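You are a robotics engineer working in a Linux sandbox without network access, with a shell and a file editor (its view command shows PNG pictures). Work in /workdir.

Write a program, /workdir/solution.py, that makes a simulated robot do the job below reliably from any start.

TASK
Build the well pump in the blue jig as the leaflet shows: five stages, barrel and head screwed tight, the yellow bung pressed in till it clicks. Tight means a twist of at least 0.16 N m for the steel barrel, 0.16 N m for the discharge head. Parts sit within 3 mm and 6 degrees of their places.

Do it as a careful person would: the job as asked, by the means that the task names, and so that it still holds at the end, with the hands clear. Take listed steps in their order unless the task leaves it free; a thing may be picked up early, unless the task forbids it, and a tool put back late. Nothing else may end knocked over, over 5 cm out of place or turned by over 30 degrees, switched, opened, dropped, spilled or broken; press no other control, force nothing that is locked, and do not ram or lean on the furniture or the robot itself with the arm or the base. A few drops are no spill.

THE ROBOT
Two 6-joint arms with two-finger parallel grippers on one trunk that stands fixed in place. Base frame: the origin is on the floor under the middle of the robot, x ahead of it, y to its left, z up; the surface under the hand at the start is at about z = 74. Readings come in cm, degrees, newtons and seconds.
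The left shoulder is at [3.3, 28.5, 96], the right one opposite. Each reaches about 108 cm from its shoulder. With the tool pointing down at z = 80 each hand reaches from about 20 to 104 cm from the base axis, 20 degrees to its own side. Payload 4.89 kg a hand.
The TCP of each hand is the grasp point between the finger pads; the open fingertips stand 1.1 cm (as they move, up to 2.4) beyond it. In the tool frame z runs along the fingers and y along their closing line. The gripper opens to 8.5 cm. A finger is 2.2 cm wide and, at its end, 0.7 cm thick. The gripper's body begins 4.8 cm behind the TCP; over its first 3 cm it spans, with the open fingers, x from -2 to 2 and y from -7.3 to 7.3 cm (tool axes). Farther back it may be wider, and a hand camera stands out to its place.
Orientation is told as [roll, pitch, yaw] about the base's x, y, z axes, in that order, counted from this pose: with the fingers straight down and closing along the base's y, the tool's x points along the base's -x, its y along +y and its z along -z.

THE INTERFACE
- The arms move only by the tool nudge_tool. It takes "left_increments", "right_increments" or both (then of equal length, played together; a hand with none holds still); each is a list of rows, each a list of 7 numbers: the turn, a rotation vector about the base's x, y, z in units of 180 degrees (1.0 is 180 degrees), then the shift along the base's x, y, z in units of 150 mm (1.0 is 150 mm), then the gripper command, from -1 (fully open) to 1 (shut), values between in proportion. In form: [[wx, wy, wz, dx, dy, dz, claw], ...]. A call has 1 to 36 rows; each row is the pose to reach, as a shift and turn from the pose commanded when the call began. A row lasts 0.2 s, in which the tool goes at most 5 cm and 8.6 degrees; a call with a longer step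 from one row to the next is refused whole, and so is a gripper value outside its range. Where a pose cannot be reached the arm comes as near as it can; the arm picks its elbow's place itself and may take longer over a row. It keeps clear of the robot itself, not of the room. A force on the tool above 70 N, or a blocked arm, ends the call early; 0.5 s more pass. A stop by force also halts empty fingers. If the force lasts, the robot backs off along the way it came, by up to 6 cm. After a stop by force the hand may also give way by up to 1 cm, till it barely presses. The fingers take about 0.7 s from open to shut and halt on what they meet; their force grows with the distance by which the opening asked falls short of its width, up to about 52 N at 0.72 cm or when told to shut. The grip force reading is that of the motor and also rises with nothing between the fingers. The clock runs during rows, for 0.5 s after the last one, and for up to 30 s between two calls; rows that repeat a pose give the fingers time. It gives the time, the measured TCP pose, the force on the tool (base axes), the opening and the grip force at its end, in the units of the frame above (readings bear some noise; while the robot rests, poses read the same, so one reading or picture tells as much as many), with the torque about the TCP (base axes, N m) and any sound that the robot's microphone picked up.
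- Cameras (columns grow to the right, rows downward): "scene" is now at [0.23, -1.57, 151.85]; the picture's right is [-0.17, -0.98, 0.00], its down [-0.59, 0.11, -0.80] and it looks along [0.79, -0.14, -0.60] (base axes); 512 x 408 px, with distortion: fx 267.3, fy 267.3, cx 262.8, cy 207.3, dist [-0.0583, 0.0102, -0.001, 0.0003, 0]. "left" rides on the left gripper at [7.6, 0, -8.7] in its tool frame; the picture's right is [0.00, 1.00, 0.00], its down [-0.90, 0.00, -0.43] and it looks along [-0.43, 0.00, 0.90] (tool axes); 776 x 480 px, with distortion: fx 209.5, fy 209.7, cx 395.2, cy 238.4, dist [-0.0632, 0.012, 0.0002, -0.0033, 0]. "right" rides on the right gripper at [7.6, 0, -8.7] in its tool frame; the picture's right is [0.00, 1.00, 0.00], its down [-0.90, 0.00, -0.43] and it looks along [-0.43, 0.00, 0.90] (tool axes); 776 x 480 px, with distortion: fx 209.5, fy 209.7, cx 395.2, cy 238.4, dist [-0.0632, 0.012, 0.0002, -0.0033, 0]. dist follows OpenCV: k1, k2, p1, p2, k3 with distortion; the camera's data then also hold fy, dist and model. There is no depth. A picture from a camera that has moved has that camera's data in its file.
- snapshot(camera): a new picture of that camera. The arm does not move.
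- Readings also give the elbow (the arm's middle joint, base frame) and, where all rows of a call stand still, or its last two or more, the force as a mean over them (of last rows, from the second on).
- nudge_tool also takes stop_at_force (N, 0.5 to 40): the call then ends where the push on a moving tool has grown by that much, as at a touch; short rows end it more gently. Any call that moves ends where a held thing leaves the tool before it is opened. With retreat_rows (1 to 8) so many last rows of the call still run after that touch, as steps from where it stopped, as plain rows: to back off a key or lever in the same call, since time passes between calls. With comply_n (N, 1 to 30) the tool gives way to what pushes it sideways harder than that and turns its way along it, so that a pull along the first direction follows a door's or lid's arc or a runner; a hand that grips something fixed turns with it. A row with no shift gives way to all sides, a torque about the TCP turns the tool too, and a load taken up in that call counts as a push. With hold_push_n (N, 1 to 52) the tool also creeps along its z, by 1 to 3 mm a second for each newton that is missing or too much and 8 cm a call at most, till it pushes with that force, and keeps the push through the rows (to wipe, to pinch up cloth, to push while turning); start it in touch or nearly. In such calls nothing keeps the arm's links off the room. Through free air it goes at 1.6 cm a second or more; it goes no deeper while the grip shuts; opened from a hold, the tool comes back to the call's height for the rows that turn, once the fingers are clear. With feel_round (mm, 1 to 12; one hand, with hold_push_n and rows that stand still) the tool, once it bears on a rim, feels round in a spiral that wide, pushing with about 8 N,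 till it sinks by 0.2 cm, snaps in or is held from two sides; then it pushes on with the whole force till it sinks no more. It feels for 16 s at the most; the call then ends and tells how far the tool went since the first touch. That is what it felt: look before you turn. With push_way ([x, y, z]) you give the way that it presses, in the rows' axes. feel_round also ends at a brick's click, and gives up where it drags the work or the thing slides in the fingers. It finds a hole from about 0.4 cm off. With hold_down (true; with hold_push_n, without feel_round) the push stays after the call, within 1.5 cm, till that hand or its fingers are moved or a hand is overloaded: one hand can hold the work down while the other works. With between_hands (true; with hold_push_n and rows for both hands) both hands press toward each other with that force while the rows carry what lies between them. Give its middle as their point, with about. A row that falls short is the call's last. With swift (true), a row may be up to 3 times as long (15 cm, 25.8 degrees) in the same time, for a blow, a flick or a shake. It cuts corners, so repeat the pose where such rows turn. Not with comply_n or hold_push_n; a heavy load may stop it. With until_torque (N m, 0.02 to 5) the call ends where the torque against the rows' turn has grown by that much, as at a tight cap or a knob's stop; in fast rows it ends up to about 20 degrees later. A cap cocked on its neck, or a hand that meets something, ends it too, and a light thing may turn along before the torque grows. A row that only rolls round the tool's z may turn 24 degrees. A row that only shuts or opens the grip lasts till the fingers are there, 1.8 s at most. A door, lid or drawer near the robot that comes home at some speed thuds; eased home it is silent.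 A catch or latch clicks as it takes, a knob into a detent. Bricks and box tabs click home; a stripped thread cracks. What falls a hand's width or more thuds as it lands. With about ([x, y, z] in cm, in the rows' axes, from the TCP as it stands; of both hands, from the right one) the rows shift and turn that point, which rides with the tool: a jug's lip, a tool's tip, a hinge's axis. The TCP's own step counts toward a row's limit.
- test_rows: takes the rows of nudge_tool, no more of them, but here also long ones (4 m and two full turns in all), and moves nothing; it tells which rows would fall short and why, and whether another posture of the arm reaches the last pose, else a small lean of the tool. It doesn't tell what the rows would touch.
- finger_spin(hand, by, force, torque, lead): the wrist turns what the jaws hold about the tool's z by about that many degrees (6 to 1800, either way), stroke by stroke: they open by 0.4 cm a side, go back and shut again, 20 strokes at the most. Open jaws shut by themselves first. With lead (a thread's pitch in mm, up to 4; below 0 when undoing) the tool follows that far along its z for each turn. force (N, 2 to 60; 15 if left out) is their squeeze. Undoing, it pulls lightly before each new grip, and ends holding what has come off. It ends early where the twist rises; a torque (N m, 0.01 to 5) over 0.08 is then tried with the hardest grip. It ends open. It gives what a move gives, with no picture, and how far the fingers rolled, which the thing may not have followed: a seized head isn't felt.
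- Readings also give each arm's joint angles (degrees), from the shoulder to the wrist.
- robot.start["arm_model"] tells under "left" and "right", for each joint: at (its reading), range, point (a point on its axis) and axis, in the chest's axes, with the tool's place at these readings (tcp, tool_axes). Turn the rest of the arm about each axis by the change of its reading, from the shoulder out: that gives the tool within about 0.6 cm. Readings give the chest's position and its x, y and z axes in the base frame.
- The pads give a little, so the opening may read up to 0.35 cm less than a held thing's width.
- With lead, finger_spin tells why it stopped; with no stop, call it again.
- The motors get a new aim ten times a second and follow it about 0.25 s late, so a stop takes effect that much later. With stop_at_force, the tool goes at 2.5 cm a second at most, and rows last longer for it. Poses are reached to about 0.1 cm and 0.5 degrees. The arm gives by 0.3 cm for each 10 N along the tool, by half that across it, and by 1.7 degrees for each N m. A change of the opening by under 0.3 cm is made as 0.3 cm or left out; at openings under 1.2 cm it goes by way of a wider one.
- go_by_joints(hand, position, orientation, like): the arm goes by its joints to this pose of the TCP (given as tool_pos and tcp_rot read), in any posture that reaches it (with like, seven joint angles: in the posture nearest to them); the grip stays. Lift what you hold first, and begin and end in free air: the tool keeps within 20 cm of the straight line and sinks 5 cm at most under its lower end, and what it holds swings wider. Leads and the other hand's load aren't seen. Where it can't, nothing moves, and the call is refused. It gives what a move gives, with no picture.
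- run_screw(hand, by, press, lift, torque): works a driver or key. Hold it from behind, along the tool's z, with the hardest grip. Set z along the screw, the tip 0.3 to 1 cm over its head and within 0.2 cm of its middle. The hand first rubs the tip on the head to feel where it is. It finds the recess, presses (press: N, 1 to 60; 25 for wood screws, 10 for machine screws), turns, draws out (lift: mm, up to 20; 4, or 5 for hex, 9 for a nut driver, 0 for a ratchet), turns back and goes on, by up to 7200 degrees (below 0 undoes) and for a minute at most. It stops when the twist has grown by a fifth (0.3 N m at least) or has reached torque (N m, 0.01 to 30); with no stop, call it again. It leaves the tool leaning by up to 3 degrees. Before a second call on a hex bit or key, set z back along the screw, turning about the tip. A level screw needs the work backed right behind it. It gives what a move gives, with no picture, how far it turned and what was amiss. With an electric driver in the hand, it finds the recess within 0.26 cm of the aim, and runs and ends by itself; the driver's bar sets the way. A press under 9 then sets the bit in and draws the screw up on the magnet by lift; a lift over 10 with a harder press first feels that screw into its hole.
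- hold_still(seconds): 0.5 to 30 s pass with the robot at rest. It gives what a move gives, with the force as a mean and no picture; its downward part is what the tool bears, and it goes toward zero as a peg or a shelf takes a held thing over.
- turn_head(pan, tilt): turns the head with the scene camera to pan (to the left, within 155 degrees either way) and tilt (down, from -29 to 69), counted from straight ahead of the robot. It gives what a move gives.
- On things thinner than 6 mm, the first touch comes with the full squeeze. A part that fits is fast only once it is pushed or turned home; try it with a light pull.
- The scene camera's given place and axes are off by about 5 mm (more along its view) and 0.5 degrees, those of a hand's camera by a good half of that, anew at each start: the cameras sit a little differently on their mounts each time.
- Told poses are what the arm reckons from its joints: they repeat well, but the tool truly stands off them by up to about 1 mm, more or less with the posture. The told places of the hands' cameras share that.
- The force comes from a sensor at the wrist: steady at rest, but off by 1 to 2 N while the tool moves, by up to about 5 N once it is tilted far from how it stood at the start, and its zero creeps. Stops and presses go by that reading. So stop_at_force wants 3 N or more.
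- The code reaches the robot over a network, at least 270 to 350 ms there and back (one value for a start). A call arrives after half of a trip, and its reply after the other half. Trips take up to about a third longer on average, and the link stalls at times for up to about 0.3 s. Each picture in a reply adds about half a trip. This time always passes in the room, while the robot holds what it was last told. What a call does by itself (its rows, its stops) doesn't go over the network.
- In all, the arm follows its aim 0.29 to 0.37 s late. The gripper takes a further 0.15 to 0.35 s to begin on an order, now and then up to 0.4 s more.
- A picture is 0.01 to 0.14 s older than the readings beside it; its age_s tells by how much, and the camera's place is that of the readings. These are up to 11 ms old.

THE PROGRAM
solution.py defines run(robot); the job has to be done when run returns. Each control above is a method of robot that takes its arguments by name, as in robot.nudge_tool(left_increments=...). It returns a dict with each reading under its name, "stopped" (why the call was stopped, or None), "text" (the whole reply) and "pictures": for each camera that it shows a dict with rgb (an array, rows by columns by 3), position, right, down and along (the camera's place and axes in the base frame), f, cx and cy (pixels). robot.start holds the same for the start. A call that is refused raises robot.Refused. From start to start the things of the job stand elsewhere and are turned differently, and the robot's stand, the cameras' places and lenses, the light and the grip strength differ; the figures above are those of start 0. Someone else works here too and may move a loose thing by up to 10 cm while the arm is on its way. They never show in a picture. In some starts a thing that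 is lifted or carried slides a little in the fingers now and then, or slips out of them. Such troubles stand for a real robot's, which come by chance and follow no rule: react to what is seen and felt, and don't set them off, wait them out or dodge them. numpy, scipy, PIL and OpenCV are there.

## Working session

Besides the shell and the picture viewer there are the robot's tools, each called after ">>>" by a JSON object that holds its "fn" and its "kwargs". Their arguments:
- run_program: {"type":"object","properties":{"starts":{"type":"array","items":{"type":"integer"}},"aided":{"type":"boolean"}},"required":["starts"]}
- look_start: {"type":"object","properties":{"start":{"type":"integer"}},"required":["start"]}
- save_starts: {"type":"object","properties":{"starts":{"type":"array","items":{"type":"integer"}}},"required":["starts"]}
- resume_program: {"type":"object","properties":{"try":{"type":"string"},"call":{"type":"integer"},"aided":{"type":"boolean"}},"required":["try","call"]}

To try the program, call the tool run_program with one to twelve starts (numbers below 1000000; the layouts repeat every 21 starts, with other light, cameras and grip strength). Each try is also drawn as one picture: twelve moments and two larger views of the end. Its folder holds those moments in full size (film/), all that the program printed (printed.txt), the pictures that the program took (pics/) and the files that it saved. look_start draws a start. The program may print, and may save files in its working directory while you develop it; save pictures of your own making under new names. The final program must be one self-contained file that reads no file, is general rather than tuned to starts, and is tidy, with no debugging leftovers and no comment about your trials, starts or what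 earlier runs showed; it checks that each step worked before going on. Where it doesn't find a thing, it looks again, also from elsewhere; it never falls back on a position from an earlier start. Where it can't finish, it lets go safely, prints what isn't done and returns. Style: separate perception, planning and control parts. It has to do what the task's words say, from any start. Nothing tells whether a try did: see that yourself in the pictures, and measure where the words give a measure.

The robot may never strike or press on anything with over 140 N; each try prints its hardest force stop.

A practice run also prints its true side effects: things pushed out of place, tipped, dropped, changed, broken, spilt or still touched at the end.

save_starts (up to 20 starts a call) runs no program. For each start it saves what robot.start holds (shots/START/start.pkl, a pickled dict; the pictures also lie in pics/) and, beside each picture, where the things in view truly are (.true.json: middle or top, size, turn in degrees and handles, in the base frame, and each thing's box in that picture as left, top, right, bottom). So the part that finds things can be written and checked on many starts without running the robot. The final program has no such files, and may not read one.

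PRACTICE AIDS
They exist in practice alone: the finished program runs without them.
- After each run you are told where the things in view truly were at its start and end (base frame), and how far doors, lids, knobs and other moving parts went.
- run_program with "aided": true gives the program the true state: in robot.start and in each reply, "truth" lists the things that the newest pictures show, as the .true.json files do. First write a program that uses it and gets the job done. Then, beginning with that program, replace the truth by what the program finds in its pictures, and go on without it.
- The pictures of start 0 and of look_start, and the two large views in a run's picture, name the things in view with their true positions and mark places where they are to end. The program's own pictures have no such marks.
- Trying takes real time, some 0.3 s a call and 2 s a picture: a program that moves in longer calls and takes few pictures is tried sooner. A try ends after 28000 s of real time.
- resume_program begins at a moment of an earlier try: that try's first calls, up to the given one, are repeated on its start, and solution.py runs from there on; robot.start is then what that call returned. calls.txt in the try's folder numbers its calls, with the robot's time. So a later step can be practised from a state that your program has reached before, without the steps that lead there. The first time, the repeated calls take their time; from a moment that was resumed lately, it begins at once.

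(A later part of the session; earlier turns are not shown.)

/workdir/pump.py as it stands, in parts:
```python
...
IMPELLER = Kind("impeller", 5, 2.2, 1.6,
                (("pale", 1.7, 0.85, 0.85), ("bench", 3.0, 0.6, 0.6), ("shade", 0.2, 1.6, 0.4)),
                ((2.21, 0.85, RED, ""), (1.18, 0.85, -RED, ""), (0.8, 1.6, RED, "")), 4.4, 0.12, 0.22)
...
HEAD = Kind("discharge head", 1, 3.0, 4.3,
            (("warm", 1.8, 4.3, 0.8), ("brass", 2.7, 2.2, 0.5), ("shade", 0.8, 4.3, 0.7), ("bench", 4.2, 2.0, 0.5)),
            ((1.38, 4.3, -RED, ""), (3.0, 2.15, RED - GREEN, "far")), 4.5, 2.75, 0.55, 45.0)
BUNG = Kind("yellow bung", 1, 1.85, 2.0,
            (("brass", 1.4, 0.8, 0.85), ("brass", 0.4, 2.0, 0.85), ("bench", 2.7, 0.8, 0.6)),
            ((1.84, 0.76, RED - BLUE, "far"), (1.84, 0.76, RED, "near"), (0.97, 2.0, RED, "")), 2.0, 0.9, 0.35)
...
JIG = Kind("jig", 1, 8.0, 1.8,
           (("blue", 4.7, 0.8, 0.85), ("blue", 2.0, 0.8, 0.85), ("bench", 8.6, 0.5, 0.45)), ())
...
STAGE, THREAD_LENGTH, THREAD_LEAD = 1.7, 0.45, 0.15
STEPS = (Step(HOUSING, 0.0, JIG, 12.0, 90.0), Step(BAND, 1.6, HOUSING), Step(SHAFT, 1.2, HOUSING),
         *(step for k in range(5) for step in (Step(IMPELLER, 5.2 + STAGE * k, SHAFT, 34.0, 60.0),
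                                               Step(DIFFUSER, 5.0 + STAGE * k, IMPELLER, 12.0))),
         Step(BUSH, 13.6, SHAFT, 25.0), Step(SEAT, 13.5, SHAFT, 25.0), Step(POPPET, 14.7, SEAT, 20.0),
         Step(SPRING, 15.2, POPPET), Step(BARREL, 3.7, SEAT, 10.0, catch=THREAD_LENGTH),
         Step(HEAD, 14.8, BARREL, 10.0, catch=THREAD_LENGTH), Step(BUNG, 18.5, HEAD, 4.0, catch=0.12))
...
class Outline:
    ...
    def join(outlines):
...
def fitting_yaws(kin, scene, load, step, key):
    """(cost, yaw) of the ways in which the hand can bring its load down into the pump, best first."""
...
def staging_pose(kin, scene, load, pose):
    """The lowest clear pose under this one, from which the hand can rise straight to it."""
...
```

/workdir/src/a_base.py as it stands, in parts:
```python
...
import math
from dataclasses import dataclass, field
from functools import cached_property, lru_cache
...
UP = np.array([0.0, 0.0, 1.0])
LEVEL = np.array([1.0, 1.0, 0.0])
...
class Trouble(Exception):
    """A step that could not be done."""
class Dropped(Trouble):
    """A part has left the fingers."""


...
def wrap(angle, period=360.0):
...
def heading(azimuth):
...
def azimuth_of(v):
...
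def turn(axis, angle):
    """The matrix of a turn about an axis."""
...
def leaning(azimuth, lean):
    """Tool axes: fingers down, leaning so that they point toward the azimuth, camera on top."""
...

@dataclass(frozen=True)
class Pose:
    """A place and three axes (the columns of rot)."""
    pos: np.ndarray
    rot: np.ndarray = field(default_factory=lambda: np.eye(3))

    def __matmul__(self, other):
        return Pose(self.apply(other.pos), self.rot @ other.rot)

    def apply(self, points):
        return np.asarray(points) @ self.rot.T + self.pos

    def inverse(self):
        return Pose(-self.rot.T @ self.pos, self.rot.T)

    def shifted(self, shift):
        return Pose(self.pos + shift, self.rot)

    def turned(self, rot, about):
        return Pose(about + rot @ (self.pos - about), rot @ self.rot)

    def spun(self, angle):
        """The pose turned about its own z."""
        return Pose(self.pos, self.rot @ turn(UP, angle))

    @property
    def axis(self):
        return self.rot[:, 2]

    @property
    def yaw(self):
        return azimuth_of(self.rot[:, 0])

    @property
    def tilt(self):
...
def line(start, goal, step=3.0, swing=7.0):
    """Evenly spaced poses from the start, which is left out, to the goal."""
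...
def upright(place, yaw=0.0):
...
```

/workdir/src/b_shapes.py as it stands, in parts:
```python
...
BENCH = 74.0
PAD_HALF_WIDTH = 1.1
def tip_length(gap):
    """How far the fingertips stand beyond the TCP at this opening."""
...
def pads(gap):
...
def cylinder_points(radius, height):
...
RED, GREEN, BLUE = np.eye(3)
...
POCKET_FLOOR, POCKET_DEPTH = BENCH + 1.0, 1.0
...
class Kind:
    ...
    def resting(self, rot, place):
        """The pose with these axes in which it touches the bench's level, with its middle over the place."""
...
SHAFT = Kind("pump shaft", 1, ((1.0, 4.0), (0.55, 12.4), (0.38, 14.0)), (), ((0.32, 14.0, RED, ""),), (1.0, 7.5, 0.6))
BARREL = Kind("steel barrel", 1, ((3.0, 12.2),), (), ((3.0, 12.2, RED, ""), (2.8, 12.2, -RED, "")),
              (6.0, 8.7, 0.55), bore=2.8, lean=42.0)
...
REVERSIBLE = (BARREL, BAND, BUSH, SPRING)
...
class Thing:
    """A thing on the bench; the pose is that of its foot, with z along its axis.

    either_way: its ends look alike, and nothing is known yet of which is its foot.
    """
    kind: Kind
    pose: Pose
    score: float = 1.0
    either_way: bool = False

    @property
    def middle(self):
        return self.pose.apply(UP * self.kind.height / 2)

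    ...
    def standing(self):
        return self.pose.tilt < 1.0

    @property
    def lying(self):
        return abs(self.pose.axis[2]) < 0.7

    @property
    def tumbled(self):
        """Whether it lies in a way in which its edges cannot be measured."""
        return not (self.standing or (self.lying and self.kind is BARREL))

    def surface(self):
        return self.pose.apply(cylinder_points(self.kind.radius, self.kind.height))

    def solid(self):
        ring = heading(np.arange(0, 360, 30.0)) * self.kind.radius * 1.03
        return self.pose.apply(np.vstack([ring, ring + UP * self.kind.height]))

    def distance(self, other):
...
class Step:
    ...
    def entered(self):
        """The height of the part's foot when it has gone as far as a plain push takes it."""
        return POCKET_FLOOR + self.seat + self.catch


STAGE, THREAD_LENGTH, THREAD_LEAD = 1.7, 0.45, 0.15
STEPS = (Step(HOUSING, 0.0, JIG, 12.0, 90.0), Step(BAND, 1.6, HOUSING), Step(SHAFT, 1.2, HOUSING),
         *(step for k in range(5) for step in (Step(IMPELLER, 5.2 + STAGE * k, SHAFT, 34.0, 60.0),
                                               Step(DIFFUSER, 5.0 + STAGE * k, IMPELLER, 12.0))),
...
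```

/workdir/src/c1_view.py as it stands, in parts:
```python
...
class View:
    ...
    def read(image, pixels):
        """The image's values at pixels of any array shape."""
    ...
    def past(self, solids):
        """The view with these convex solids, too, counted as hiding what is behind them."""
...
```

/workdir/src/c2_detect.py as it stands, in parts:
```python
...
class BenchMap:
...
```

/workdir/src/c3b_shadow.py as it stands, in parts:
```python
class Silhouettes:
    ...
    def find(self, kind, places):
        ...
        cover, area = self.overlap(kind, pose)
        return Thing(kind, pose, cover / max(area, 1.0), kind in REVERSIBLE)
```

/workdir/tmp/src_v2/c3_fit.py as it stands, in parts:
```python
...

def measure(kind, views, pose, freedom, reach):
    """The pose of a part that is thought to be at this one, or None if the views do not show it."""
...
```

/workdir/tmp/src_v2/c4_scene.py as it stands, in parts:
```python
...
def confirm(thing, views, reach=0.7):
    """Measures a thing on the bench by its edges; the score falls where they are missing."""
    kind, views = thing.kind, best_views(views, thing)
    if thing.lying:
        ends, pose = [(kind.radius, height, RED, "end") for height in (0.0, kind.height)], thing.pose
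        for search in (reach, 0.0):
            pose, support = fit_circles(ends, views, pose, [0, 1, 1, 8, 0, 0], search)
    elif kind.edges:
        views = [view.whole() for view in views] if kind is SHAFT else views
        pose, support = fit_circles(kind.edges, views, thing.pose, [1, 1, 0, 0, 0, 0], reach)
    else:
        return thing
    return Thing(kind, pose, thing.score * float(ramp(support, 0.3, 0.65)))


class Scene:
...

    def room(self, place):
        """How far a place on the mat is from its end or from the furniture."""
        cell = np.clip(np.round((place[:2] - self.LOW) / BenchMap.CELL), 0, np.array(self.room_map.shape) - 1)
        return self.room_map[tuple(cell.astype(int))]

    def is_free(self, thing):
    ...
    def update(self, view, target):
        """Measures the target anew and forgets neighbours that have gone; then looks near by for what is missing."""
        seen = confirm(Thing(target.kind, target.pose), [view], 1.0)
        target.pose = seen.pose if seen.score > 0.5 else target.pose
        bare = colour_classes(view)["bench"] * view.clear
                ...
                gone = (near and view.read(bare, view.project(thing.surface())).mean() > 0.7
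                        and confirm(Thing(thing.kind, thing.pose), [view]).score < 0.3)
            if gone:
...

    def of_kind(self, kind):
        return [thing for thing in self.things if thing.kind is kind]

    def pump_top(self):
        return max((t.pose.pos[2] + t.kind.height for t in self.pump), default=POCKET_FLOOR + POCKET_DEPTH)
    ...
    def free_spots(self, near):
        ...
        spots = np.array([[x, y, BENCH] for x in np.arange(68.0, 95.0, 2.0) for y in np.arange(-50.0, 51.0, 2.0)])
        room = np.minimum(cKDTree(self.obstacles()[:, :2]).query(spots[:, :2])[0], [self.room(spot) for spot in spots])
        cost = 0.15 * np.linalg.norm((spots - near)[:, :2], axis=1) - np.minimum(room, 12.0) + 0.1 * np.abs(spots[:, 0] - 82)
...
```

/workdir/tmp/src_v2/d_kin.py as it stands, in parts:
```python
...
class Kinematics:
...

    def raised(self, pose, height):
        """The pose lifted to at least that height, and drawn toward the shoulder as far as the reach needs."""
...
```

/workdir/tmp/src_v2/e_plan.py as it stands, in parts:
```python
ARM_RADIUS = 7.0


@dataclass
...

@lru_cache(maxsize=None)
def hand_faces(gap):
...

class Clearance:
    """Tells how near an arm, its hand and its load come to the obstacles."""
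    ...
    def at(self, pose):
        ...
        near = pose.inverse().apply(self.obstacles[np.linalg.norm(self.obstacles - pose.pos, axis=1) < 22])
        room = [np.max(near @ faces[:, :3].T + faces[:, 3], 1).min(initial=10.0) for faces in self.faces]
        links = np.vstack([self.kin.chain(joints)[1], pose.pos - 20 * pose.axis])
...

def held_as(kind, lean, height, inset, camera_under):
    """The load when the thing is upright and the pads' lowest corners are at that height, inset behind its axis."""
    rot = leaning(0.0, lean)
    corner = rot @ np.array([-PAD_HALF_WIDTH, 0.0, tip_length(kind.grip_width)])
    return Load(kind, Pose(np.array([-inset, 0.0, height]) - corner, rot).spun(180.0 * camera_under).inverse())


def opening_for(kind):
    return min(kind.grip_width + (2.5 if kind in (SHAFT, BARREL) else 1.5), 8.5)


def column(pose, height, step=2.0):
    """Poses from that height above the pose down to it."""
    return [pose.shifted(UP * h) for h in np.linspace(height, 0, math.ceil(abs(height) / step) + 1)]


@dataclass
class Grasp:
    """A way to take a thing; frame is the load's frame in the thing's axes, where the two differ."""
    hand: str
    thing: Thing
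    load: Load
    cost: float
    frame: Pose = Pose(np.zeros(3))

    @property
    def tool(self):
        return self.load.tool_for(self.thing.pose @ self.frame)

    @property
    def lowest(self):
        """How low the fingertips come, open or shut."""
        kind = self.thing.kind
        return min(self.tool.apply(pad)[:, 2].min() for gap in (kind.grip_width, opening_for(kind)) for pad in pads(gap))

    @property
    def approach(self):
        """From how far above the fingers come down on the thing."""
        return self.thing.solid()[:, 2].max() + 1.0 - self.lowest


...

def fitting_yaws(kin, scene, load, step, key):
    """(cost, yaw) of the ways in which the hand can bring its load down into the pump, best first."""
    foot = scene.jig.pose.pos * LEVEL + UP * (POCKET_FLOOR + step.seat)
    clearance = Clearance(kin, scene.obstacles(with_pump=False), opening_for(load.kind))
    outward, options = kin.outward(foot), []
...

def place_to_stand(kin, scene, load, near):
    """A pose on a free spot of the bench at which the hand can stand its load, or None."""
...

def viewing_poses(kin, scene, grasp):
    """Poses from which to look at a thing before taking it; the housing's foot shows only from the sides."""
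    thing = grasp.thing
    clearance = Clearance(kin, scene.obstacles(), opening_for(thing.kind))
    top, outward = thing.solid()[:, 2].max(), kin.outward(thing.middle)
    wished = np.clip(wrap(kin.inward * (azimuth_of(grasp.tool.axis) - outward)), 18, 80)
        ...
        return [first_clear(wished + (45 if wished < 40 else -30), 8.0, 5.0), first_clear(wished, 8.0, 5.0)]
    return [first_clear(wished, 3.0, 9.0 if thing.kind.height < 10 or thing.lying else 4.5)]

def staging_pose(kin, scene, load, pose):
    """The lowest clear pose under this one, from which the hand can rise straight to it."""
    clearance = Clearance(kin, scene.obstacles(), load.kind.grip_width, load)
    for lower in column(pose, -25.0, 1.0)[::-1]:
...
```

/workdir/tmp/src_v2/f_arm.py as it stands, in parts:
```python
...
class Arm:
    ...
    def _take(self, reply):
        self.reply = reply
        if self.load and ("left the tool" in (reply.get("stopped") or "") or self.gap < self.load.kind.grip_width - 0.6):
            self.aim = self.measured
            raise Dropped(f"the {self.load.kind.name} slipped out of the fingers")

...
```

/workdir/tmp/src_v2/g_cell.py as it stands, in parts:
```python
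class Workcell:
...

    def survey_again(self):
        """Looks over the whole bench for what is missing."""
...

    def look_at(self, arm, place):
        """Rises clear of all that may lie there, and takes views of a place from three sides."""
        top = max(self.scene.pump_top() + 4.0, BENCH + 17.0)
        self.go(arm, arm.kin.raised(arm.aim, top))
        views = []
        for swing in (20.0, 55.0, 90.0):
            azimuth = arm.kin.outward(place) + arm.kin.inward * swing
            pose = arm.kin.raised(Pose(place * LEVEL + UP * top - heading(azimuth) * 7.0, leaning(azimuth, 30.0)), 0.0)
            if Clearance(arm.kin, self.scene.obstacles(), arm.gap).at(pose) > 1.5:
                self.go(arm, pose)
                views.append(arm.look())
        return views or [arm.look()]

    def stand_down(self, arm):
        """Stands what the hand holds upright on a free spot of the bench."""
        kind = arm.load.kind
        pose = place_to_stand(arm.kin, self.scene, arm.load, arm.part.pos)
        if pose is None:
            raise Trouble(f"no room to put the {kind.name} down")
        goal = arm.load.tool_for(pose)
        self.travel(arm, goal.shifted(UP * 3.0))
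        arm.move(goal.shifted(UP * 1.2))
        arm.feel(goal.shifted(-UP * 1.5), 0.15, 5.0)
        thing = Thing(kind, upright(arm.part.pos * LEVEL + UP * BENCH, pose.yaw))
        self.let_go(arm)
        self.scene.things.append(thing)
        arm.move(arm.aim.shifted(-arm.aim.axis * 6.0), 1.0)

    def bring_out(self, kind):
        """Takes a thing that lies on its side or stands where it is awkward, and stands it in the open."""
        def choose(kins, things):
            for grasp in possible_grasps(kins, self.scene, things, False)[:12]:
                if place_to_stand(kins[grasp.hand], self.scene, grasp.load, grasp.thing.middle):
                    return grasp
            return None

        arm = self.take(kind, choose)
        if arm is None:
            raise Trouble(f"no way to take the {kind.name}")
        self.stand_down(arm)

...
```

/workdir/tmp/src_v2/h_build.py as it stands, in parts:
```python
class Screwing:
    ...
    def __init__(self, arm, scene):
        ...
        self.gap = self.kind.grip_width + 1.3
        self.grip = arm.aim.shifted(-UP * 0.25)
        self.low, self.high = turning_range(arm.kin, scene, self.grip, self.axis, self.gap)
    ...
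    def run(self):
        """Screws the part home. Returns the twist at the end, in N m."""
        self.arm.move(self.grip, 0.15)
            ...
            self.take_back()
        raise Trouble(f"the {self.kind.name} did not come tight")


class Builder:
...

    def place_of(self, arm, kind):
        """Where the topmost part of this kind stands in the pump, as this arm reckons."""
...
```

```bash
cd /workdir; python3 - <<'P'
import re
def sub(f,a,b,c=1):
    s=open(f).read(); assert s.count(a)>=1,(f,a); assert c!=1 or s.count(a)==1,(f,a,s.count(a)); open(f,'w').write(s.replace(a,b))
f='src/b_shapes.py'
sub(f,'''    either_way: its ends look alike, and nothing is known yet of which is its foot.
    """
    kind: Kind
    pose: Pose
    score: float = 1.0
    either_way: bool = False
''','''    either_way: its ends look alike, and nothing is known yet of which is its foot.
    tumbled: it has fallen anyhow, and is known by its silhouette alone.
    """
    kind: Kind
    pose: Pose
    score: float = 1.0
    either_way: bool = False
    tumbled: bool = False
''')
sub(f,'''        return self.pose.tilt < 1.0

    @property
    def lying(self):
        return abs(self.pose.axis[2]) < 0.7

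    @property
    def tumbled(self):
        """Whether it lies in a way in which its edges cannot be measured."""
        return not (self.standing or (self.lying and self.kind is BARREL))

    def surface(self):
        return self.pose.apply(cylinder_points(self.kind.radius, self.kind.height))

    def solid(self):
        ring = heading(np.arange(0, 360, 30.0)) * self.kind.radius * 1.03
        return self.pose.apply(np.vstack([ring, ring + UP * self.kind.height]))
''','''        return self.pose.tilt < 1.0 and not self.tumbled

    @property
    def top(self):
        return self.solid()[:, 2].max()

    def surface(self):
        return self.pose.apply(cylinder_points(self.kind.radius, self.kind.height))

    def solid(self):
        ring = heading(np.arange(0, 360, 30.0)) * self.kind.radius * 1.03
        return self.pose.apply(np.vstack([ring, ring + UP * self.kind.height]))
''')
sub(f,'''        return POCKET_FLOOR + self.seat + self.catch
''','''        return POCKET_FLOOR + self.seat + self.catch

    @property
    def is_push_fit(self):
        return self.push >= 20.0
''')

f='src/c3_fit.py'
s=open(f).read(); i=s.index('def measure(kind')
s=s[:i]+'''def fit_part(kind, views, pose, freedom, reach):
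    return fit_circles(kind.edges, [view.whole() for view in views] if kind is SHAFT else views, pose, freedom, reach)


def measure(kind, views, pose, freedom, reach):
    """The pose of a part that is thought to be at this one, or None if the views do not show it."""
    pose, support = fit_part(kind, views, pose, freedom, reach)
    return pose if support > 0.3 else None


def measure_held(kind, view, pose):
    """The same for a part in the fingers, which counts as sunk or tipped only if that fits clearly better."""
    level, support = fit_part(kind, [view], pose, [0.5, 0.5, 0, 0, 0, 0], 0.4)
    slid, slid_support = fit_part(kind, [view], pose, [0.5, 0.5, 0.5, 8, 8, 0], 0.8)
    if slid_support > max(support + 0.15, 0.5):
        return slid
    return level if support > 0.3 else None


def measure_on_axis(kind, views, seat, top):
    """The pose of a part that is at its seat in the pump or has stuck above it, no higher than top; or None."""
    rises = np.arange(0.0, max(top - seat.pos[2], 0.0) + 0.8, 0.8)
    fits = [fit_part(kind, views, seat.shifted(UP * rise), [0.3, 0.3, 0.6, 4, 4, 0], 0.5) for rise in rises]
    fits = [(support, pose) for pose, support in fits if support > 0.45 and pose.tilt < 10.0
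            and pose.pos[2] > seat.pos[2] - 1.1 and np.linalg.norm((pose.pos - seat.pos)[:2]) < 0.8]
    return max(fits, key=lambda fit: fit[0])[1] if fits else None


def sits_at(pose, seat):
    """Whether a measured pose agrees with the seat, as far as the cameras can tell."""
    if pose is None:
        return False
    off = pose.pos - seat.pos
    return np.linalg.norm(off[:2]) < 0.45 and off[2] < 0.6 and pose.tilt < 6.5
'''
open(f,'w').write(s)

f='src/c3b_shadow.py'
sub(f,"return Thing(kind, pose, cover / max(area, 1.0), kind in REVERSIBLE)","return Thing(kind, pose, cover / max(area, 1.0), kind in REVERSIBLE, tumbled=True)")

f='src/c4_scene.py'
sub(f,'''    kind, views = thing.kind, best_views(views, thing)
    if thing.lying:
        ends, pose = [(kind.radius, height, RED, "end") for height in (0.0, kind.height)], thing.pose
        for search in (reach, 0.0):
            pose, support = fit_circles(ends, views, pose, [0, 1, 1, 8, 0, 0], search)
    elif kind.edges:
        views = [view.whole() for view in views] if kind is SHAFT else views
        pose, support = fit_circles(kind.edges, views, thing.pose, [1, 1, 0, 0, 0, 0], reach)
    else:
        return thing
    return Thing(kind, pose, thing.score * float(ramp(support, 0.3, 0.65)))
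''','''    kind, views = thing.kind, best_views(views, thing)
    if thing.tumbled or not kind.edges:
        return thing
    if thing.standing:
        pose, support = fit_part(kind, views, thing.pose, [1, 1, 0, 0, 0, 0], reach)
    else:
        ends, pose = [(kind.radius, height, RED, "end") for height in (0.0, kind.height)], thing.pose
        for search in (reach, 0.0):
            pose, support = fit_circles(ends, views, pose, [0, 1, 1, 8, 0, 0], search)
    return replace(thing, pose=pose, score=thing.score * float(ramp(support, 0.3, 0.65)))
''')
sub(f,'''    def room(self, place):
        """How far a place on the mat is from its end or from the furniture."""
        cell = np.clip(np.round((place[:2] - self.LOW) / BenchMap.CELL), 0, np.array(self.room_map.shape) - 1)
        return self.room_map[tuple(cell.astype(int))]
''','''    def room(self, places):
        """How far places on the mat are from its end or from the furniture."""
        cells = np.clip(np.round((places[..., :2] - self.LOW) / BenchMap.CELL), 0, np.array(self.room_map.shape) - 1)
        return self.room_map[tuple(np.moveaxis(cells.astype(int), -1, 0))]

    def off_axis(self, place):
        """How far a place is from the pump's axis."""
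        return np.linalg.norm((place - self.jig.pose.pos)[:2])

    def is_in_pump(self, thing):
        return thing.standing and self.off_axis(thing.pose.pos) < 1.2
''')
sub(f,'''        seen = confirm(Thing(target.kind, target.pose), [view], 1.0)
''','''        if target.tumbled or self.is_in_pump(target):
            return
        seen = confirm(replace(target, score=1.0), [view], 1.0)
''')
sub(f,"confirm(Thing(thing.kind, thing.pose), [view]).score","confirm(replace(thing, score=1.0), [view]).score")
sub(f,'''    def of_kind(self, kind):
        return [thing for thing in self.things if thing.kind is kind]

''','''    def strange_places(self, kind, bench):
        """Where the map shows something unknown, which may be a thing of this kind."""
        silhouettes = Silhouettes(bench.views, self.jig, self.things + self.pump)
        return silhouettes.lumps(kind, bench, self.room(bench.cells) > 0.5)

    def search(self, kind, views, place):
        """Adds the missing thing of this kind that the views show round a place, however it lies."""
        bench, missing = BenchMap(views, place[:2] - 20, place[:2] + 20), self.missing(kind)
        self.take_stock(bench)
        if self.missing(kind) == missing:
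            thing = Silhouettes(views, self.jig, self.things + self.pump).find(kind, self.strange_places(kind, bench))
            if thing is not None and thing.score > 0.4:
                self.things.append(thing)

    def choice_of(self, kind):
        """The things of this kind from which to take the next; one that has gone astray comes first."""
        things = [thing for thing in self.things if thing.kind is kind]
        return [thing for thing in things if not thing.standing or self.is_in_pump(thing)] or things

''')
sub(f,"[self.room(spot) for spot in spots])","self.room(spots))")
sub('src/a_base.py',"from dataclasses import dataclass, field","from dataclasses import dataclass, field, replace")

f='src/e_plan.py'
s=open(f).read()
i=s.index('@dataclass\nclass Load'); j=s.index('@lru_cache')
s=s[:i]+'''@dataclass
class Load:
    """A thing in the fingers, with its pose in tool axes and its width between the pads."""
    kind: Kind
    in_tool: Pose
    width: float

    @property
    def way(self):
        """The azimuth toward which the fingers point, in the thing's own axes."""
        return azimuth_of(self.in_tool.rot[2])

    @property
    def lean(self):
        """How far the fingers lean from upright when the thing stands on its foot."""
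        return 180.0 - self.in_tool.tilt

    @property
    def opening(self):
        """The gap at which the fingers come to the thing and leave it."""
        return min(self.width + (2.5 if self.kind.is_long else 1.5), 8.5)

    def flipped(self):
        """The same hold, with the thing's other end counted as its foot."""
        return replace(self, in_tool=self.in_tool @ self.kind.flip)

    def tool_for(self, pose):
        return pose @ self.in_tool.inverse()

    def solid(self):
        return Thing(self.kind, self.in_tool).solid()


'''+s[j:]
i=s.index('def held_as'); j=s.index('def fitting_yaws')
s=s[:i]+'''def held_as(kind, lean, height, inset, camera_under):
    """The load when the thing is upright and the pads' lowest corners are at that height, inset behind its axis."""
    rot = leaning(0.0, lean)
    corner = rot @ np.array([-PAD_HALF_WIDTH, 0.0, tip_length(kind.grip_width)])
    tool = Pose(np.array([-inset, 0.0, height]) - corner, rot).spun(180.0 * camera_under)
    return Load(kind, tool.inverse(), kind.grip_width)


def column(pose, height, step=2.0):
    """Poses from that height above the pose down to it."""
    return [pose.shifted(UP * h) for h in np.linspace(height, 0, math.ceil(abs(height) / step) + 1)]


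@dataclass
class Grasp:
    """A way to take a thing; frame is the load's frame in the thing's axes, where the two differ."""
    hand: str
    thing: Thing
    load: Load
    cost: float
    frame: Pose = Pose(np.zeros(3))

    @property
    def tool(self):
        return self.load.tool_for(self.thing.pose @ self.frame)

    @property
    def lowest(self):
        """How low the fingertips come, open or shut."""
        gaps, tool = (self.load.kind.grip_width, self.load.opening), self.tool
        return min(tool.apply(pad)[:, 2].min() for gap in gaps for pad in pads(gap))

    def approach(self, scene):
        """From how far above the fingers come down on the thing."""
        return max(self.thing.top, scene.pump_top() * scene.is_in_pump(self.thing)) + 1.0 - self.lowest


def upright_grasps(hand, kin, thing, for_fitting):
    """The ways to hold an upright thing; for fitting, the camera has to look down on it."""
    kind, outward = thing.kind, kin.outward(thing.middle)
    _, height, inset = kind.grip
    styles = [(0.0, kind.lean, False), (1.4, kind.lean + 7.0, False), (3.0, kind.lean + 15.0, False)]
    if not for_fitting:
        styles += [(2.0, 20.0, False), (3.0, 8.0, False), (3.0, 15.0, True), (4.0, 35.0, True)]
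    for cost, lean, camera_under in styles:
        load = held_as(kind, lean, height, min(inset * max(35.0 / lean, 1.0), 1.0), camera_under)
        for azimuth in np.arange(0.0, 360.0, kind.flats or 8.0) + (thing.pose.yaw if kind.flats else outward):
            swing = wrap(kin.inward * (azimuth - outward))
            if camera_under or abs(swing) > 14:
                turned = replace(load, in_tool=load.in_tool.spun(thing.pose.yaw - azimuth))
                yield Grasp(hand, thing, turned, cost + 0.015 * abs(swing - 38))


def wall_grasps(hand, kin, thing):
    """The ways to hold a thing by its wall however it lies: from either end, with the pads about level."""
    kind = thing.kind
    height = kind.height / 2 - 1.2 if kind.is_long else kind.grip[1]
    styles = ((0.0, 60.0, False), (0.5, 66.0, False), (0.5, 53.0, False), (1.5, 50.0, True), (1.0, 35.0, False),
              (1.5, 35.0, True), (2.0, 15.0, False))
    for end in (Pose(np.zeros(3)), kind.flip):
        base = thing.pose @ end
        downhill = azimuth_of(-base.rot[2])
        for (cost, lean, camera_under), spin in itertools.product(styles, np.arange(-180.0, 180.0, 12.0)):
            frame = end.spun(downhill + spin)
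            roll = abs(math.degrees(math.asin((thing.pose @ frame).rot[2, 1])))
            depth = min(1.5 if lean > 55 and roll < 15 else 1.0, 0.7 * kind.grip_width / 2)
            foot_first = end is not kind.flip or thing.either_way
            load = held_as(kind, lean, height if foot_first or kind.is_long else 0.3,
                           2 * PAD_HALF_WIDTH * math.cos(math.radians(lean)) - depth, camera_under)
            load = replace(load, width=2 * kind.radius) if thing.tumbled else load
            grasp = (Grasp(hand, thing, load, cost + 0.08 * roll, frame) if foot_first
                     else Grasp(hand, thing, load.flipped(), cost + 0.08 * roll, frame @ kind.flip))
            if roll < 25 and grasp.tool.tilt > 112 and grasp.lowest > BENCH + 0.1 and kin.is_handy(grasp.tool):
                yield grasp


def possible_grasps(kins, scene, things, for_fitting):
    """The grasps on any of these things that are in reach and clear of all else, best first."""
    grasps = []
    for thing in things:
        obstacles = scene.obstacles(without=thing, with_pump=not scene.is_in_pump(thing))
        for hand, kin in kins.items():
            for grasp in upright_grasps(hand, kin, thing, for_fitting) if thing.standing else wall_grasps(hand, kin, thing):
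                clearance = Clearance(kin, obstacles, grasp.load.opening)
                room = clearance.along(column(grasp.tool, grasp.approach(scene), 3.0)[::-1])
                if room > 0.0:
                    grasp.cost += 0.04 * np.linalg.norm(thing.middle - kin.base) - 4 * min(room, 1.2)
                    grasps.append(grasp)
    return sorted(grasps, key=lambda grasp: grasp.cost)


'''+s[j:]
s=s.replace("opening_for(load.kind)","load.opening")
i=s.index('def place_to_stand'); j=s.index('def viewing_poses')
s=s[:i]+'''def place_to_put(kin, scene, load, near, tip):
    """A pose on a free spot at which the hand can put its load down, tipped by that angle from standing; or None."""
    if abs(load.lean - tip) > 68.0:
        return None
    obstacles = scene.obstacles()
    clearance, others = Clearance(kin, obstacles, load.opening), cKDTree(obstacles)
    for spot in scene.free_spots(near)[:90:3]:
        for swing in sorted(np.arange(-170.0, 180.0, 15.0), key=lambda s: abs(s - 40)):
            azimuth = kin.outward(spot) + kin.inward * swing + 180.0 * (load.lean < tip)
            pose = load.kind.resting(turn(heading(azimuth + 90), tip) @ turn(UP, azimuth - load.way), spot)
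            tool, surface = load.tool_for(pose), Thing(load.kind, pose).surface()
            if (kin.is_handy(tool) and min(others.query(surface)[0].min(), scene.room(surface).min()) > 2.0
                    and clearance.along(column(tool, 8.0, 4.0)[::-1]) > 0.8):
                return pose
    return None


def grasp_for_righting(kins, scene, things):
    """The best grasp after which the thing can be stood in the open, or else laid on its side there; or None."""
    grasps = possible_grasps(kins, scene, things, False)
    for tip in (0.0, 90.0):
        for grasp in [grasp for grasp in grasps if abs(grasp.load.lean - tip) < 68.0][:12]:
            if place_to_put(kins[grasp.hand], scene, grasp.load, grasp.thing.middle, tip):
                return grasp
    return None


'''+s[j:]
s=s.replace("Clearance(kin, scene.obstacles(), opening_for(thing.kind))","Clearance(kin, scene.obstacles(), grasp.load.opening)")
s=s.replace("top, outward = thing.solid()[:, 2].max(), kin.outward(thing.middle)","top, outward = thing.top, kin.outward(thing.middle)")
s=s.replace("9.0 if thing.kind.height < 10 or thing.lying else 4.5","4.5 if top > BENCH + 10 else 9.0")
s=s.replace("load.kind.grip_width, load)","load.width, load)")
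open(f,'w').write(s)

sub('src/d_kin.py','''    def raised(self''','''    def is_handy(self, pose):
        """Whether the camera's side of the hand faces far enough from outward, where the last joint's range ends."""
        return abs(wrap(azimuth_of(pose.rot[:, 0]) - self.outward(pose.pos))) > 14.0

    def raised(self''')
sub('src/f_arm.py',"self.gap < self.load.kind.grip_width - 0.6","self.gap < self.load.width - 0.6")
P
grep -n "opening_for\|lying\b" src/*.py
```

```text
src/g_cell.py:93:            arm.open_on_the_way(opening_for(kind))
src/g_cell.py:101:                thing.pose = thing.pose if thing.lying else keyed(kind, views, thing.pose)
src/g_cell.py:119:            arm.set_gap(opening_for(kind))
src/g_cell.py:123:        arm.load = grasp.load if thing.lying else Load(kind, arm.measured.inverse() @ thing.pose)
src/g_cell.py:127:        if not thing.lying:
src/g_cell.py:151:                arm.set_gap(opening_for(SHAFT))
src/g_cell.py:166:        arm.set_gap(opening_for(kind))
src/g_cell.py:212:            return grasp_for_fitting(kins, self.scene, [t for t in things if not t.lying], step, key)
src/h_build.py:179:            arm.set_gap(opening_for(step.kind))
```

```bash
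cd /workdir; python3 - <<'P'
f='src/e_plan.py'
s=open(f).read()
i=s.index('def wall_grasps'); j=s.index('def possible_grasps')
s=s[:i]+'''def wall_holds(kind, height, lean, camera_under):
    """The holds on a thing's wall that keep it off the palm, the deepest first."""
    palm, _, _, _, _, *wrist = hand_faces(kind.grip_width)
    for depth in (1.55, 1.0, 0.55):
        load = held_as(kind, lean, height, 2 * PAD_HALF_WIDTH * math.cos(math.radians(lean)) - depth, camera_under)
        if min(distance_to(faces, Thing(kind, load.in_tool).surface()) for faces in (palm, *wrist)) > 0.5:
            yield load


def wall_grasps(hand, kin, thing):
    """The ways to hold a thing by its wall however it lies: from either end, with the pads about level."""
    kind, floor = thing.kind, thing.pose.apply(thing.kind.rims)[..., 2].min()
    styles = ((0.0, 60.0, False), (0.5, 66.0, False), (0.5, 53.0, False), (1.5, 50.0, True), (1.0, 35.0, False),
              (1.5, 35.0, True), (2.0, 15.0, False))
    for end, (cost, lean, camera_under) in itertools.product((Pose(np.zeros(3)), kind.flip), styles):
        head_first = end is kind.flip and not thing.either_way
        height = kind.height / 2 - 1.2 if kind.is_long else 0.3 if head_first else kind.grip[1]
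        loads = [replace(load.flipped() if head_first else load, width=2 * kind.radius)
                 for load in wall_holds(kind, height, lean, camera_under)]
        for spin in np.arange(-180.0, 180.0, 12.0) + azimuth_of(-(thing.pose @ end).rot[2]):
            frame = end.spun(spin) @ kind.flip if head_first else end.spun(spin)
            roll = abs(math.degrees(math.asin((thing.pose @ frame).rot[2, 1])))
            grasps = (Grasp(hand, thing, load, cost + 0.08 * roll, frame) for load in loads if roll < 25)
            yield from itertools.islice((grasp for grasp in grasps if grasp.tool.tilt > 180 - MOST_LEAN
                                         and kin.is_handy(grasp.tool) and grasp.lowest > floor + 0.1), 1)


'''+s[j:]
s=s.replace("ARM_RADIUS = 7.0\n","ARM_RADIUS = 7.0\nMOST_LEAN = 68.0\n").replace("> 68.0:","> MOST_LEAN:").replace("< 68.0]","< MOST_LEAN]")
s=s.replace('''class Clearance:''','''def distance_to(faces, points):
    """About how near the points come to a convex solid."""
    return np.max(points @ faces[:, :3].T + faces[:, 3], 1).min(initial=10.0)


class Clearance:''')
s=s.replace("room = [np.max(near @ faces[:, :3].T + faces[:, 3], 1).min(initial=10.0) for faces in self.faces]","room = [distance_to(faces, near) for faces in self.faces]")
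open(f,'w').write(s)

f='src/g_cell.py'
s=open(f).read()
i=s.index('    def survey_again')
s=s[:i]+'''    def look_at(self, arm, place):
        """Rises clear of all that may lie there, and takes views of a place from three sides."""
        top = max(self.scene.pump_top() + 4.0, BENCH + 17.0, place[2] + 2.0)
        self.travel(arm, arm.kin.raised(arm.aim, top))
        views = []
        for swing in (20.0, 55.0, 90.0):
            azimuth = arm.kin.outward(place) + arm.kin.inward * swing
            pose = arm.kin.raised(Pose(place * LEVEL + UP * top - heading(azimuth) * 7.0, leaning(azimuth, 30.0)), 0.0)
            if Clearance(arm.kin, self.scene.obstacles(), arm.gap).at(pose) > 1.5:
                self.go(arm, pose)
                views.append(arm.look())
        return views or [arm.look()]

    def search_bench(self, kind):
        """Looks over the whole bench for a missing thing, and then closely at whatever is strange."""
        views, scene = [], self.scene
        for arm in self.arms.values():
            arm.open_on_the_way(arm.FULL_GAP)
            for spot in self.SURVEY:
                self.travel(arm, arm.kin.raised(self.mirrored(arm, *spot), scene.pump_top() + 7))
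                views.append(arm.look())
        bench = BenchMap(views, Scene.LOW, Scene.HIGH)
        scene.take_stock(bench)
        for place in scene.strange_places(kind, bench):
            if not scene.choice_of(kind):
                scene.search(kind, self.look_at(self.arms["left" if place[1] > 0 else "right"], place), place)
        if not scene.choice_of(kind):
            raise Trouble(f"the {kind.name} was not found")

    def sight(self, arm, thing):
        """Looks at a thing on the bench. Returns the view, or None if the thing is no longer there."""
        view = arm.look()
        self.scene.update(view, thing)
        return view if thing in self.scene.things else None

    def inspect(self, arm, grasp):
        """Measures the thing and its turn from close by. Returns whether it is still there."""
        thing, views = grasp.thing, []
        if thing.tumbled or (self.scene.is_in_pump(thing) and not thing.kind.flats):
            return True
        for pose in viewing_poses(arm.kin, self.scene, grasp):
            self.travel(arm, pose)
            views.append(self.sight(arm, thing))
            if views[-1] is None:
                return False
        thing.pose = keyed(thing.kind, views, thing.pose)
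        return True

    def take(self, kind, choose):
        """Takes up a thing of this kind by the grasp that choose(kinematics, things) gives. Returns the arm."""
        for _ in range(6):
            if not self.scene.choice_of(kind):
                self.search_bench(kind)
            grasp = choose(self.kins, self.scene.choice_of(kind))
            if grasp is None:
                return None
            arm, thing = self.arms[grasp.hand], grasp.thing
            arm.open_on_the_way(grasp.load.opening)
            if self.inspect(arm, grasp):
                grasp = choose({arm.hand: arm.kin}, [thing])
                if grasp and self.grip(arm, grasp):
                    return arm
            if thing.tumbled:
                self.scene.things.remove(thing)
                self.scene.search(kind, self.look_at(arm, thing.middle), thing.middle)
        raise Trouble(f"the {kind.name} could not be taken up")

    def grip(self, arm, grasp):
        """Comes down on a thing, shuts the fingers and lifts it, unless it is in the pump. Returns whether it is held."""
        scene, thing, kind = self.scene, grasp.thing, grasp.thing.kind
        self.travel(arm, grasp.tool.shifted(UP * grasp.approach(scene)))
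        if self.sight(arm, thing) is None:
            return False
        above = grasp.tool.shifted(UP * grasp.approach(scene))
        arm.move(above)
        down = not arm.feel(grasp.tool, 0.4, 6.0) or arm.aim.pos[2] < grasp.tool.pos[2] + 0.35
        if not (down and self.shut(arm, grasp)):
            arm.set_gap(grasp.load.opening)
            arm.move(above)
            return False
        arm.rest()
        in_tool = arm.measured.inverse() @ thing.pose if thing.standing else grasp.load.in_tool
        arm.load = Load(kind, in_tool, arm.gap if thing.tumbled else kind.grip_width)
        scene.things.remove(thing)
        scene.held.append(kind)
        if not scene.is_in_pump(thing):
            on_pump = thing.tumbled and scene.off_axis(thing.middle) < kind.radius + 3.0
            rise = max(4.0 if kind is SHAFT else 2.5, on_pump * scene.pump_top() + 1.0 - thing.solid()[:, 2].min())
            arm.move(arm.aim.shifted(UP * rise), 0.7)
            if thing.standing:
                self.check_hold(arm, with_key=kind is not HOUSING)
        return True

    def shut(self, arm, grasp):
        """Shuts the fingers. Returns whether the opening shows that they hold the thing as planned."""
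        thing, kind = grasp.thing, grasp.thing.kind
        if kind is SHAFT and thing.standing:
            return self.shut_on_flats(arm, grasp)
        arm.set_gap(0.0)
        if thing.tumbled:
            return arm.gap > 0.6 * kind.grip_width
        return -0.5 < arm.gap - kind.grip_width < 0.25

    @staticmethod
    def shut_on_flats(arm, grasp):
        """Shuts the fingers on the shaft from one side after another, till the opening shows them on its flats."""
        straight, shaft = arm.aim, grasp.thing
        for twist in (0.0, 20.0, -20.0, 10.0):
            if twist:
                arm.set_gap(grasp.load.opening)
                arm.move(straight.turned(turn(UP, twist), shaft.pose.pos))
            arm.set_gap(0.0)
            if -0.2 < arm.gap - SHAFT.grip_width < 0.03:
                shaft.pose = upright(shaft.pose.pos, azimuth_of(arm.aim.axis))
                return True
        return False

    @staticmethod
    def check_hold(arm, with_key=False):
        """Looks at how the load sits in the fingers. Returns the view, in which the load hides what is behind it."""
        view, kind = arm.look(), arm.load.kind
        pose = measure_held(kind, view, arm.part)
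        if pose is not None:
            arm.load.in_tool = view.tool.inverse() @ (keyed(kind, [view], pose) if with_key else pose)
        return view.past([Thing(kind, arm.part).solid()])

    def count_as_released(self, arm):
        """Returns the load that the hand had."""
        load, arm.load = arm.load, None
        self.scene.held.remove(load.kind)
        return load

    def let_go(self, arm):
        arm.set_gap(self.count_as_released(arm).opening)

    def put_down(self, arm):
        """Puts the load on a free spot of the bench: on its foot if the hold allows it, else on its side or its head."""
        kind, scene = arm.load.kind, self.scene
        poses = (place_to_put(arm.kin, scene, arm.load, arm.part.pos, tip) for tip in (0.0, 90.0, 180.0))
        pose = next(filter(None, poses), None)
        if pose is None:
            raise Trouble(f"no room to put the {kind.name} down")
        goal = arm.load.tool_for(pose)
        self.travel(arm, goal.shifted(UP * 3.0))
        arm.move(goal.shifted(UP * 1.2))
        arm.feel(goal.shifted(-UP * 1.5), 0.15, 5.0)
        thing = Thing(kind, pose.shifted((arm.part.pos - pose.pos) * LEVEL))
        self.let_go(arm)
        arm.move(arm.aim.shifted(-arm.aim.axis * 6.0), 1.0)
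        if thing.standing or kind is BARREL:
            scene.things.append(thing)
        else:
            scene.search(kind, self.look_at(arm, thing.middle), thing.middle)

    def bring_out(self, kind):
        """Takes a thing that does not stand, or stands where it is awkward, and puts it down in the open."""
        arm = self.take(kind, lambda kins, things: grasp_for_righting(kins, self.scene, things))
        if arm is None:
            raise Trouble(f"no way to take the {kind.name}")
        self.put_down(arm)

    def fetch(self, step, key):
        """Takes up the step's part such that it can go into the pump. Returns the arm that holds it."""
        def choose(kins, things):
            return grasp_for_fitting(kins, self.scene, [thing for thing in things if thing.standing], step, key)

        for _ in range(6):
            arm = self.take(step.kind, choose)
            if arm:
                return arm
            self.bring_out(step.kind)
        raise Trouble(f"no way to take the {step.kind.name}")
'''
open(f,'w').write(s)
P
```

```text
(no output)
```

```bash
cd /workdir; python3 - <<'P'
f='src/h_build.py'
s=open(f).read()
def sub(a,b):
    global s
    assert s.count(a)==1,(a,s.count(a)); s=s.replace(a,b)
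sub("self.grip = arm.aim.shifted(-UP * 0.25)","self.grip = arm.measured.shifted(-UP * 0.25)")
sub('''        """Screws the part home. Returns the twist at the end, in N m."""''','''        """Screws the part home. Returns the twist at the end, in N m, or zero if it never came tight."""''')
sub('''        raise Trouble(f"the {self.kind.name} did not come tight")
''','''        return 0.0
''')
i=s.index('    def place_of')
s=s[:i]+'''    def on_axis(self, arm, height, yaw=0.0):
        """The upright pose on the jig's axis, as this arm reckons it."""
        return upright(self.cell.jig_seen[arm.hand].pos * LEVEL + UP * height, yaw)

    def find_guide(self, arm, step, views):
        """Where the part stands by which this step's is aimed; if it is not seen, it is looked at from a bit higher."""
        known = self.on_axis(arm, max(thing.pose.pos[2] for thing in self.scene.pump if thing.kind is step.guide))
        guide = measure(step.guide, views, known, [0.4, 0.4, 0.15, 0, 0, 0], 0.6)
        if guide is None:
            arm.move(arm.aim.shifted(UP * 2.0 - heading(azimuth_of(arm.aim.axis)) * 3.0))
            guide = measure(step.guide, [self.cell.check_hold(arm)], known, [0.4, 0.4, 0.4, 0, 0, 0], 0.9)
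        return guide or known

    def line_up(self, arm, step):
        """Carries the load low to the pump's side, raises it and sets it over the pump."""
        cell, kind = self.cell, step.kind
        yaws = fitting_yaws(arm.kin, self.scene, arm.load, step, self.key_for(step))
        if not yaws:
            raise Trouble(f"no way to bring the {kind.name} into the pump")
        top, yaw = self.scene.pump_top(), yaws[0][1]
        guide, back = self.on_axis(arm, top + 1.0, yaw), -heading(yaw + arm.load.way)
        beside = arm.load.tool_for(guide.shifted(back * self.BESIDE))
        cell.travel(arm, staging_pose(arm.kin, self.scene, arm.load, beside))
        cell.travel(arm, beside)
        views = [cell.check_hold(arm, with_key=kind in (IMPELLER, HEAD))]
        if step.guide is not JIG:
            arm.move(arm.load.tool_for(guide.shifted(back * (kind.radius + min(step.guide.radius, 2.8) + 0.3))))
            guide = self.find_guide(arm, step, views + [cell.check_hold(arm)])
        for _ in range(3):
            arm.move(arm.load.tool_for(upright(guide.pos * LEVEL + UP * (top + 0.5), yaw)), 1.0)
            view = cell.check_hold(arm)
            if step.guide is SHAFT:
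                guide = measure(SHAFT, [view], guide, [0.2, 0.2, 0, 0, 0, 0], 0.15) or guide
            if np.linalg.norm((arm.part.pos - guide.pos)[:2]) < 0.05:
                break

    def lower(self, arm, step):
        """Brings the load down the pump's axis and pushes it in. Returns how far it stays short."""
        slant = np.zeros(3)
        if step.kind in (IMPELLER, BARREL):
            slant = (arm.part.pos - self.cell.jig_seen[arm.hand].pos) * LEVEL / (SHAFT.height - 2.0)
        for height, pace in ((self.scene.pump_top() - 1.2, 0.12), (step.entered + 1.1, 0.3), (step.entered - 0.5, 0.12)):
            depth = arm.part.pos[2] - max(height, step.entered - 0.5)
            if depth > 0.2 and arm.feel(arm.aim.shifted(-(UP + slant) * depth), pace):
                break
        return self.push(arm, step, slant)

    @staticmethod
    def push(arm, step, slant=0.0):
        """Pushes the load down with the step's force. Returns how far it stays short."""
        left = max(arm.part.pos[2] - step.entered, 0.0)
        shift = (UP + slant * left / (left + 3.0)) * (left + 0.3 + 0.065 * step.push)
        arm.feel(arm.aim.shifted(-shift), 0.3 if left > 1.0 else 0.12, step.push)
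        return arm.part.pos[2] - step.entered

    def work_in(self, arm, step):
        """Feels round, and turns a keyed part to and fro, till it sinks. Returns how far it stays short."""
        arm.play([arm.aim] * 3, hold_push_n=max(step.push, 10.0), push_way=[0, 0, -1], feel_round=3)
        arm.rest()
        left = self.push(arm, step)
        for angle in (4.0, -8.0, 12.0, -16.0) if step.key else ():
            if left < 0.5:
                break
            raised = arm.aim.shifted(UP * 0.15)
            arm.follow([raised] + line(raised, raised.turned(turn(UP, angle), arm.part.pos), swing=2.0))
            left = self.push(arm, step)
        return left

    @staticmethod
    def press(arm, slack, is_home):
        """Presses harder and harder, up to 56 N over the slack reading, till the load is home. Returns whether it is."""
        start, home = arm.aim, is_home()
        while not home and arm.force[2] - slack < 56.0 and arm.aim.pos[2] > start.pos[2] - 4.5:
            arm.move(arm.aim.shifted(-UP * 0.45), 0.15)
            home = is_home()
        arm.move(Pose(start.pos * LEVEL + UP * arm.measured.pos[2], start.rot), 0.5)
        return home

    def screw(self, arm):
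        """Screws the load down. Returns whether it came tight."""
        screwing = Screwing(arm, self.scene)
        load = self.cell.count_as_released(arm)
        twist = screwing.run()
        self.cell.count_as_held(arm, load)
        if twist:
            print(f"The {load.kind.name} is tightened with {twist:.2f} N m after {screwing.turned / 360:.2f} turns.")
        return twist > 0

    def withdraw(self, arm, slack):
        """Draws the load gently up out of the pump, unless the pump hangs on to it."""
        start = arm.measured
        arm.move(start.shifted(UP * 0.6), 0.15)
        clear = arm.aim.shifted(UP * max(self.scene.pump_top() + 1.0 - arm.part.pos[2], 0.1))
        if arm.force[2] < slack - 9.0 or arm.feel(clear, 0.3, 7.0):
            arm.move(start, 0.3)
            raise Trouble(f"the {arm.load.kind.name} is stuck in the pump")

    def fit(self, arm, step):
        """Puts the load into the pump. Returns whether it went in; if not, it is put back on the bench."""
        kind = step.kind
        if self.scene.off_axis(arm.part.pos) > 1.2:
            self.line_up(arm, step)
        slack = arm.force[2]
        left = self.lower(arm, step)
        if left > 0.2:
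            left = self.work_in(arm, step)
        if step.is_push_fit and 0.3 < left < 1.0:
            self.press(arm, slack, lambda: arm.part.pos[2] < step.entered + 0.15)
        elif left > 0.45:
            self.withdraw(arm, slack)
            self.cell.put_down(arm)
            return False
        if kind is BUNG and not self.press(arm, slack, lambda: arm.heard_click):
            raise Trouble("the yellow bung did not click")
        if step.catch == THREAD_LENGTH and (left < -0.3 or not self.screw(arm)):
            print(f"The {kind.name} does not meet its thread.")
            self.withdraw(arm, slack)
            arm.load = arm.load.flipped() if kind in REVERSIBLE else arm.load
            self.cell.put_down(arm)
            return False
        if kind in (SHAFT, IMPELLER):
            self.hexagon = arm.part.yaw
        return True

    def release(self, arm, step):
        """Lets go, draws back and looks at the part from above and from the side. Returns whether it is seen to sit."""
        kind, back = step.kind, -heading(azimuth_of(arm.aim.axis))
        seat = upright(arm.part.pos * LEVEL + UP * (POCKET_FLOOR + step.seat))
        self.cell.let_go(arm)
        arm.move(arm.aim.shifted(UP * (1.0 if kind is SHAFT else kind.height - kind.grip[1] + 0.9)), 1.0)
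        views = [arm.look()]
        arm.move(arm.aim.shifted(back * 8.0), 1.5)
        views.append(arm.look())
        return sits_at(measure(kind, views, seat, [0.3, 0.3, 0.6, 4, 4, 0], 0.5), seat)

    def trace(self, arm, step, place, was_home):
        """Looks round a place for the step's part and notes where it is. Returns whether it is out of its place."""
        kind, scene = step.kind, self.scene
        missing, seat = scene.missing(kind), self.on_axis(arm, step.entered, self.key_for(step))
        views = self.cell.look_at(arm, place)
        pose = measure_on_axis(kind, views, seat, scene.pump_top()) if scene.off_axis(place) < 4.0 else None
        if pose is None:
            scene.search(kind, views, place)
        elif not (was_home and sits_at(pose, seat)):
            height = pose.pos[2] if pose.pos[2] > step.entered + 0.4 else step.entered
            scene.things.append(Thing(kind, upright(pose.pos * LEVEL + UP * height, seat.yaw)))
        return scene.missing(kind) < missing

    def do(self, step):
        """Fits the step's part. One that falls, or is seen out of its place, is traced and fitted again."""
        doubted = False
        for _ in range(8):
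            try:
                arm = self.cell.fetch(step, self.key_for(step))
                if not self.fit(arm, step):
                    continue
                top = arm.part.apply(UP * step.kind.height)
                if self.release(arm, step) or step.catch or doubted or not self.trace(arm, step, top, True):
                    self.scene.pump.append(Thing(step.kind, self.on_axis(arm, POCKET_FLOOR + step.seat)))
                    return
                doubted = True
                print(f"The {step.kind.name} is not in its place.")
            except Dropped as drop:
                print(f"The {step.kind.name} has slipped out of the fingers.")
                top = drop.arm.part.apply(UP * step.kind.height)
                self.cell.let_go(drop.arm)
                self.trace(drop.arm, step, top, False)
        raise Trouble(f"the {step.kind.name} did not go into the pump")

    def build(self):
        self.cell.look_round()
        for step in STEPS:
            self.do(step)

    def finish(self):
        """Puts down what is still held and takes both hands away from the work."""
        cell, scene = self.cell, self.scene
        for arm in cell.arms.values() if scene else ():
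            try:
                if arm.load and (scene.off_axis(arm.part.pos) > 1.2 or arm.part.pos[2] > scene.pump_top()):
                    cell.put_down(arm)
                elif arm.claw > 0.99:
                    arm.load = None
                    arm.set_gap(arm.gap + 1.5)
                    arm.move(arm.aim.shifted(-arm.aim.axis * 7.0), 1.0)
                cell.park(arm)
            except (Trouble, arm.robot.Refused) as trouble:
                print(f"The {arm.hand} hand stays where it is: {trouble}.")


def run(robot):
    builder = Builder(robot)
    try:
        builder.build()
        print("The pump is built.")
    except (Trouble, robot.Refused) as trouble:
        done = len(builder.scene.pump) if builder.scene else 0
        print(f"Stopped: {trouble}. Not fitted: {', '.join(step.kind.name for step in STEPS[done:])}.")
    builder.finish()
'''
open(f,'w').write(s)
def fsub(f,a,b):
    s=open(f).read(); assert s.count(a)==1,(f,a,s.count(a)); open(f,'w').write(s.replace(a,b))
fsub('src/a_base.py','''    """A part has left the fingers."""
''','''    """A part has left the fingers of an arm."""

    def __init__(self, arm):
        super().__init__(f"the {arm.load.kind.name} has slipped out of the fingers")
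        self.arm = arm
''')
fsub('src/f_arm.py','''raise Dropped(f"the {self.load.kind.name} slipped out of the fingers")''','raise Dropped(self)')
fsub('src/g_cell.py','''        arm.load = Load(kind, in_tool, arm.gap if thing.tumbled else kind.grip_width)
        scene.things.remove(thing)
        scene.held.append(kind)
''','''        scene.things.remove(thing)
        self.count_as_held(arm, Load(kind, in_tool, arm.gap if thing.tumbled else kind.grip_width))
''')
fsub('src/g_cell.py','''    def count_as_released(self''','''    def count_as_held(self, arm, load):
        arm.load = load
        self.scene.held.append(load.kind)

    def count_as_released(self''')
P
./build.sh; python3 -m pyflakes pump.py 2>&1 | head; cat kinds_pickle.py; git status 2>/dev/null | head -3
```

```text
python3.13: No module named pyflakes
import copyreg,pump
def by_name(n): return [k for k in vars(pump).values() if isinstance(k,pump.Kind) and k.name==n][0]
copyreg.pickle(pump.Kind,lambda k:(by_name,(k.name,)))
```

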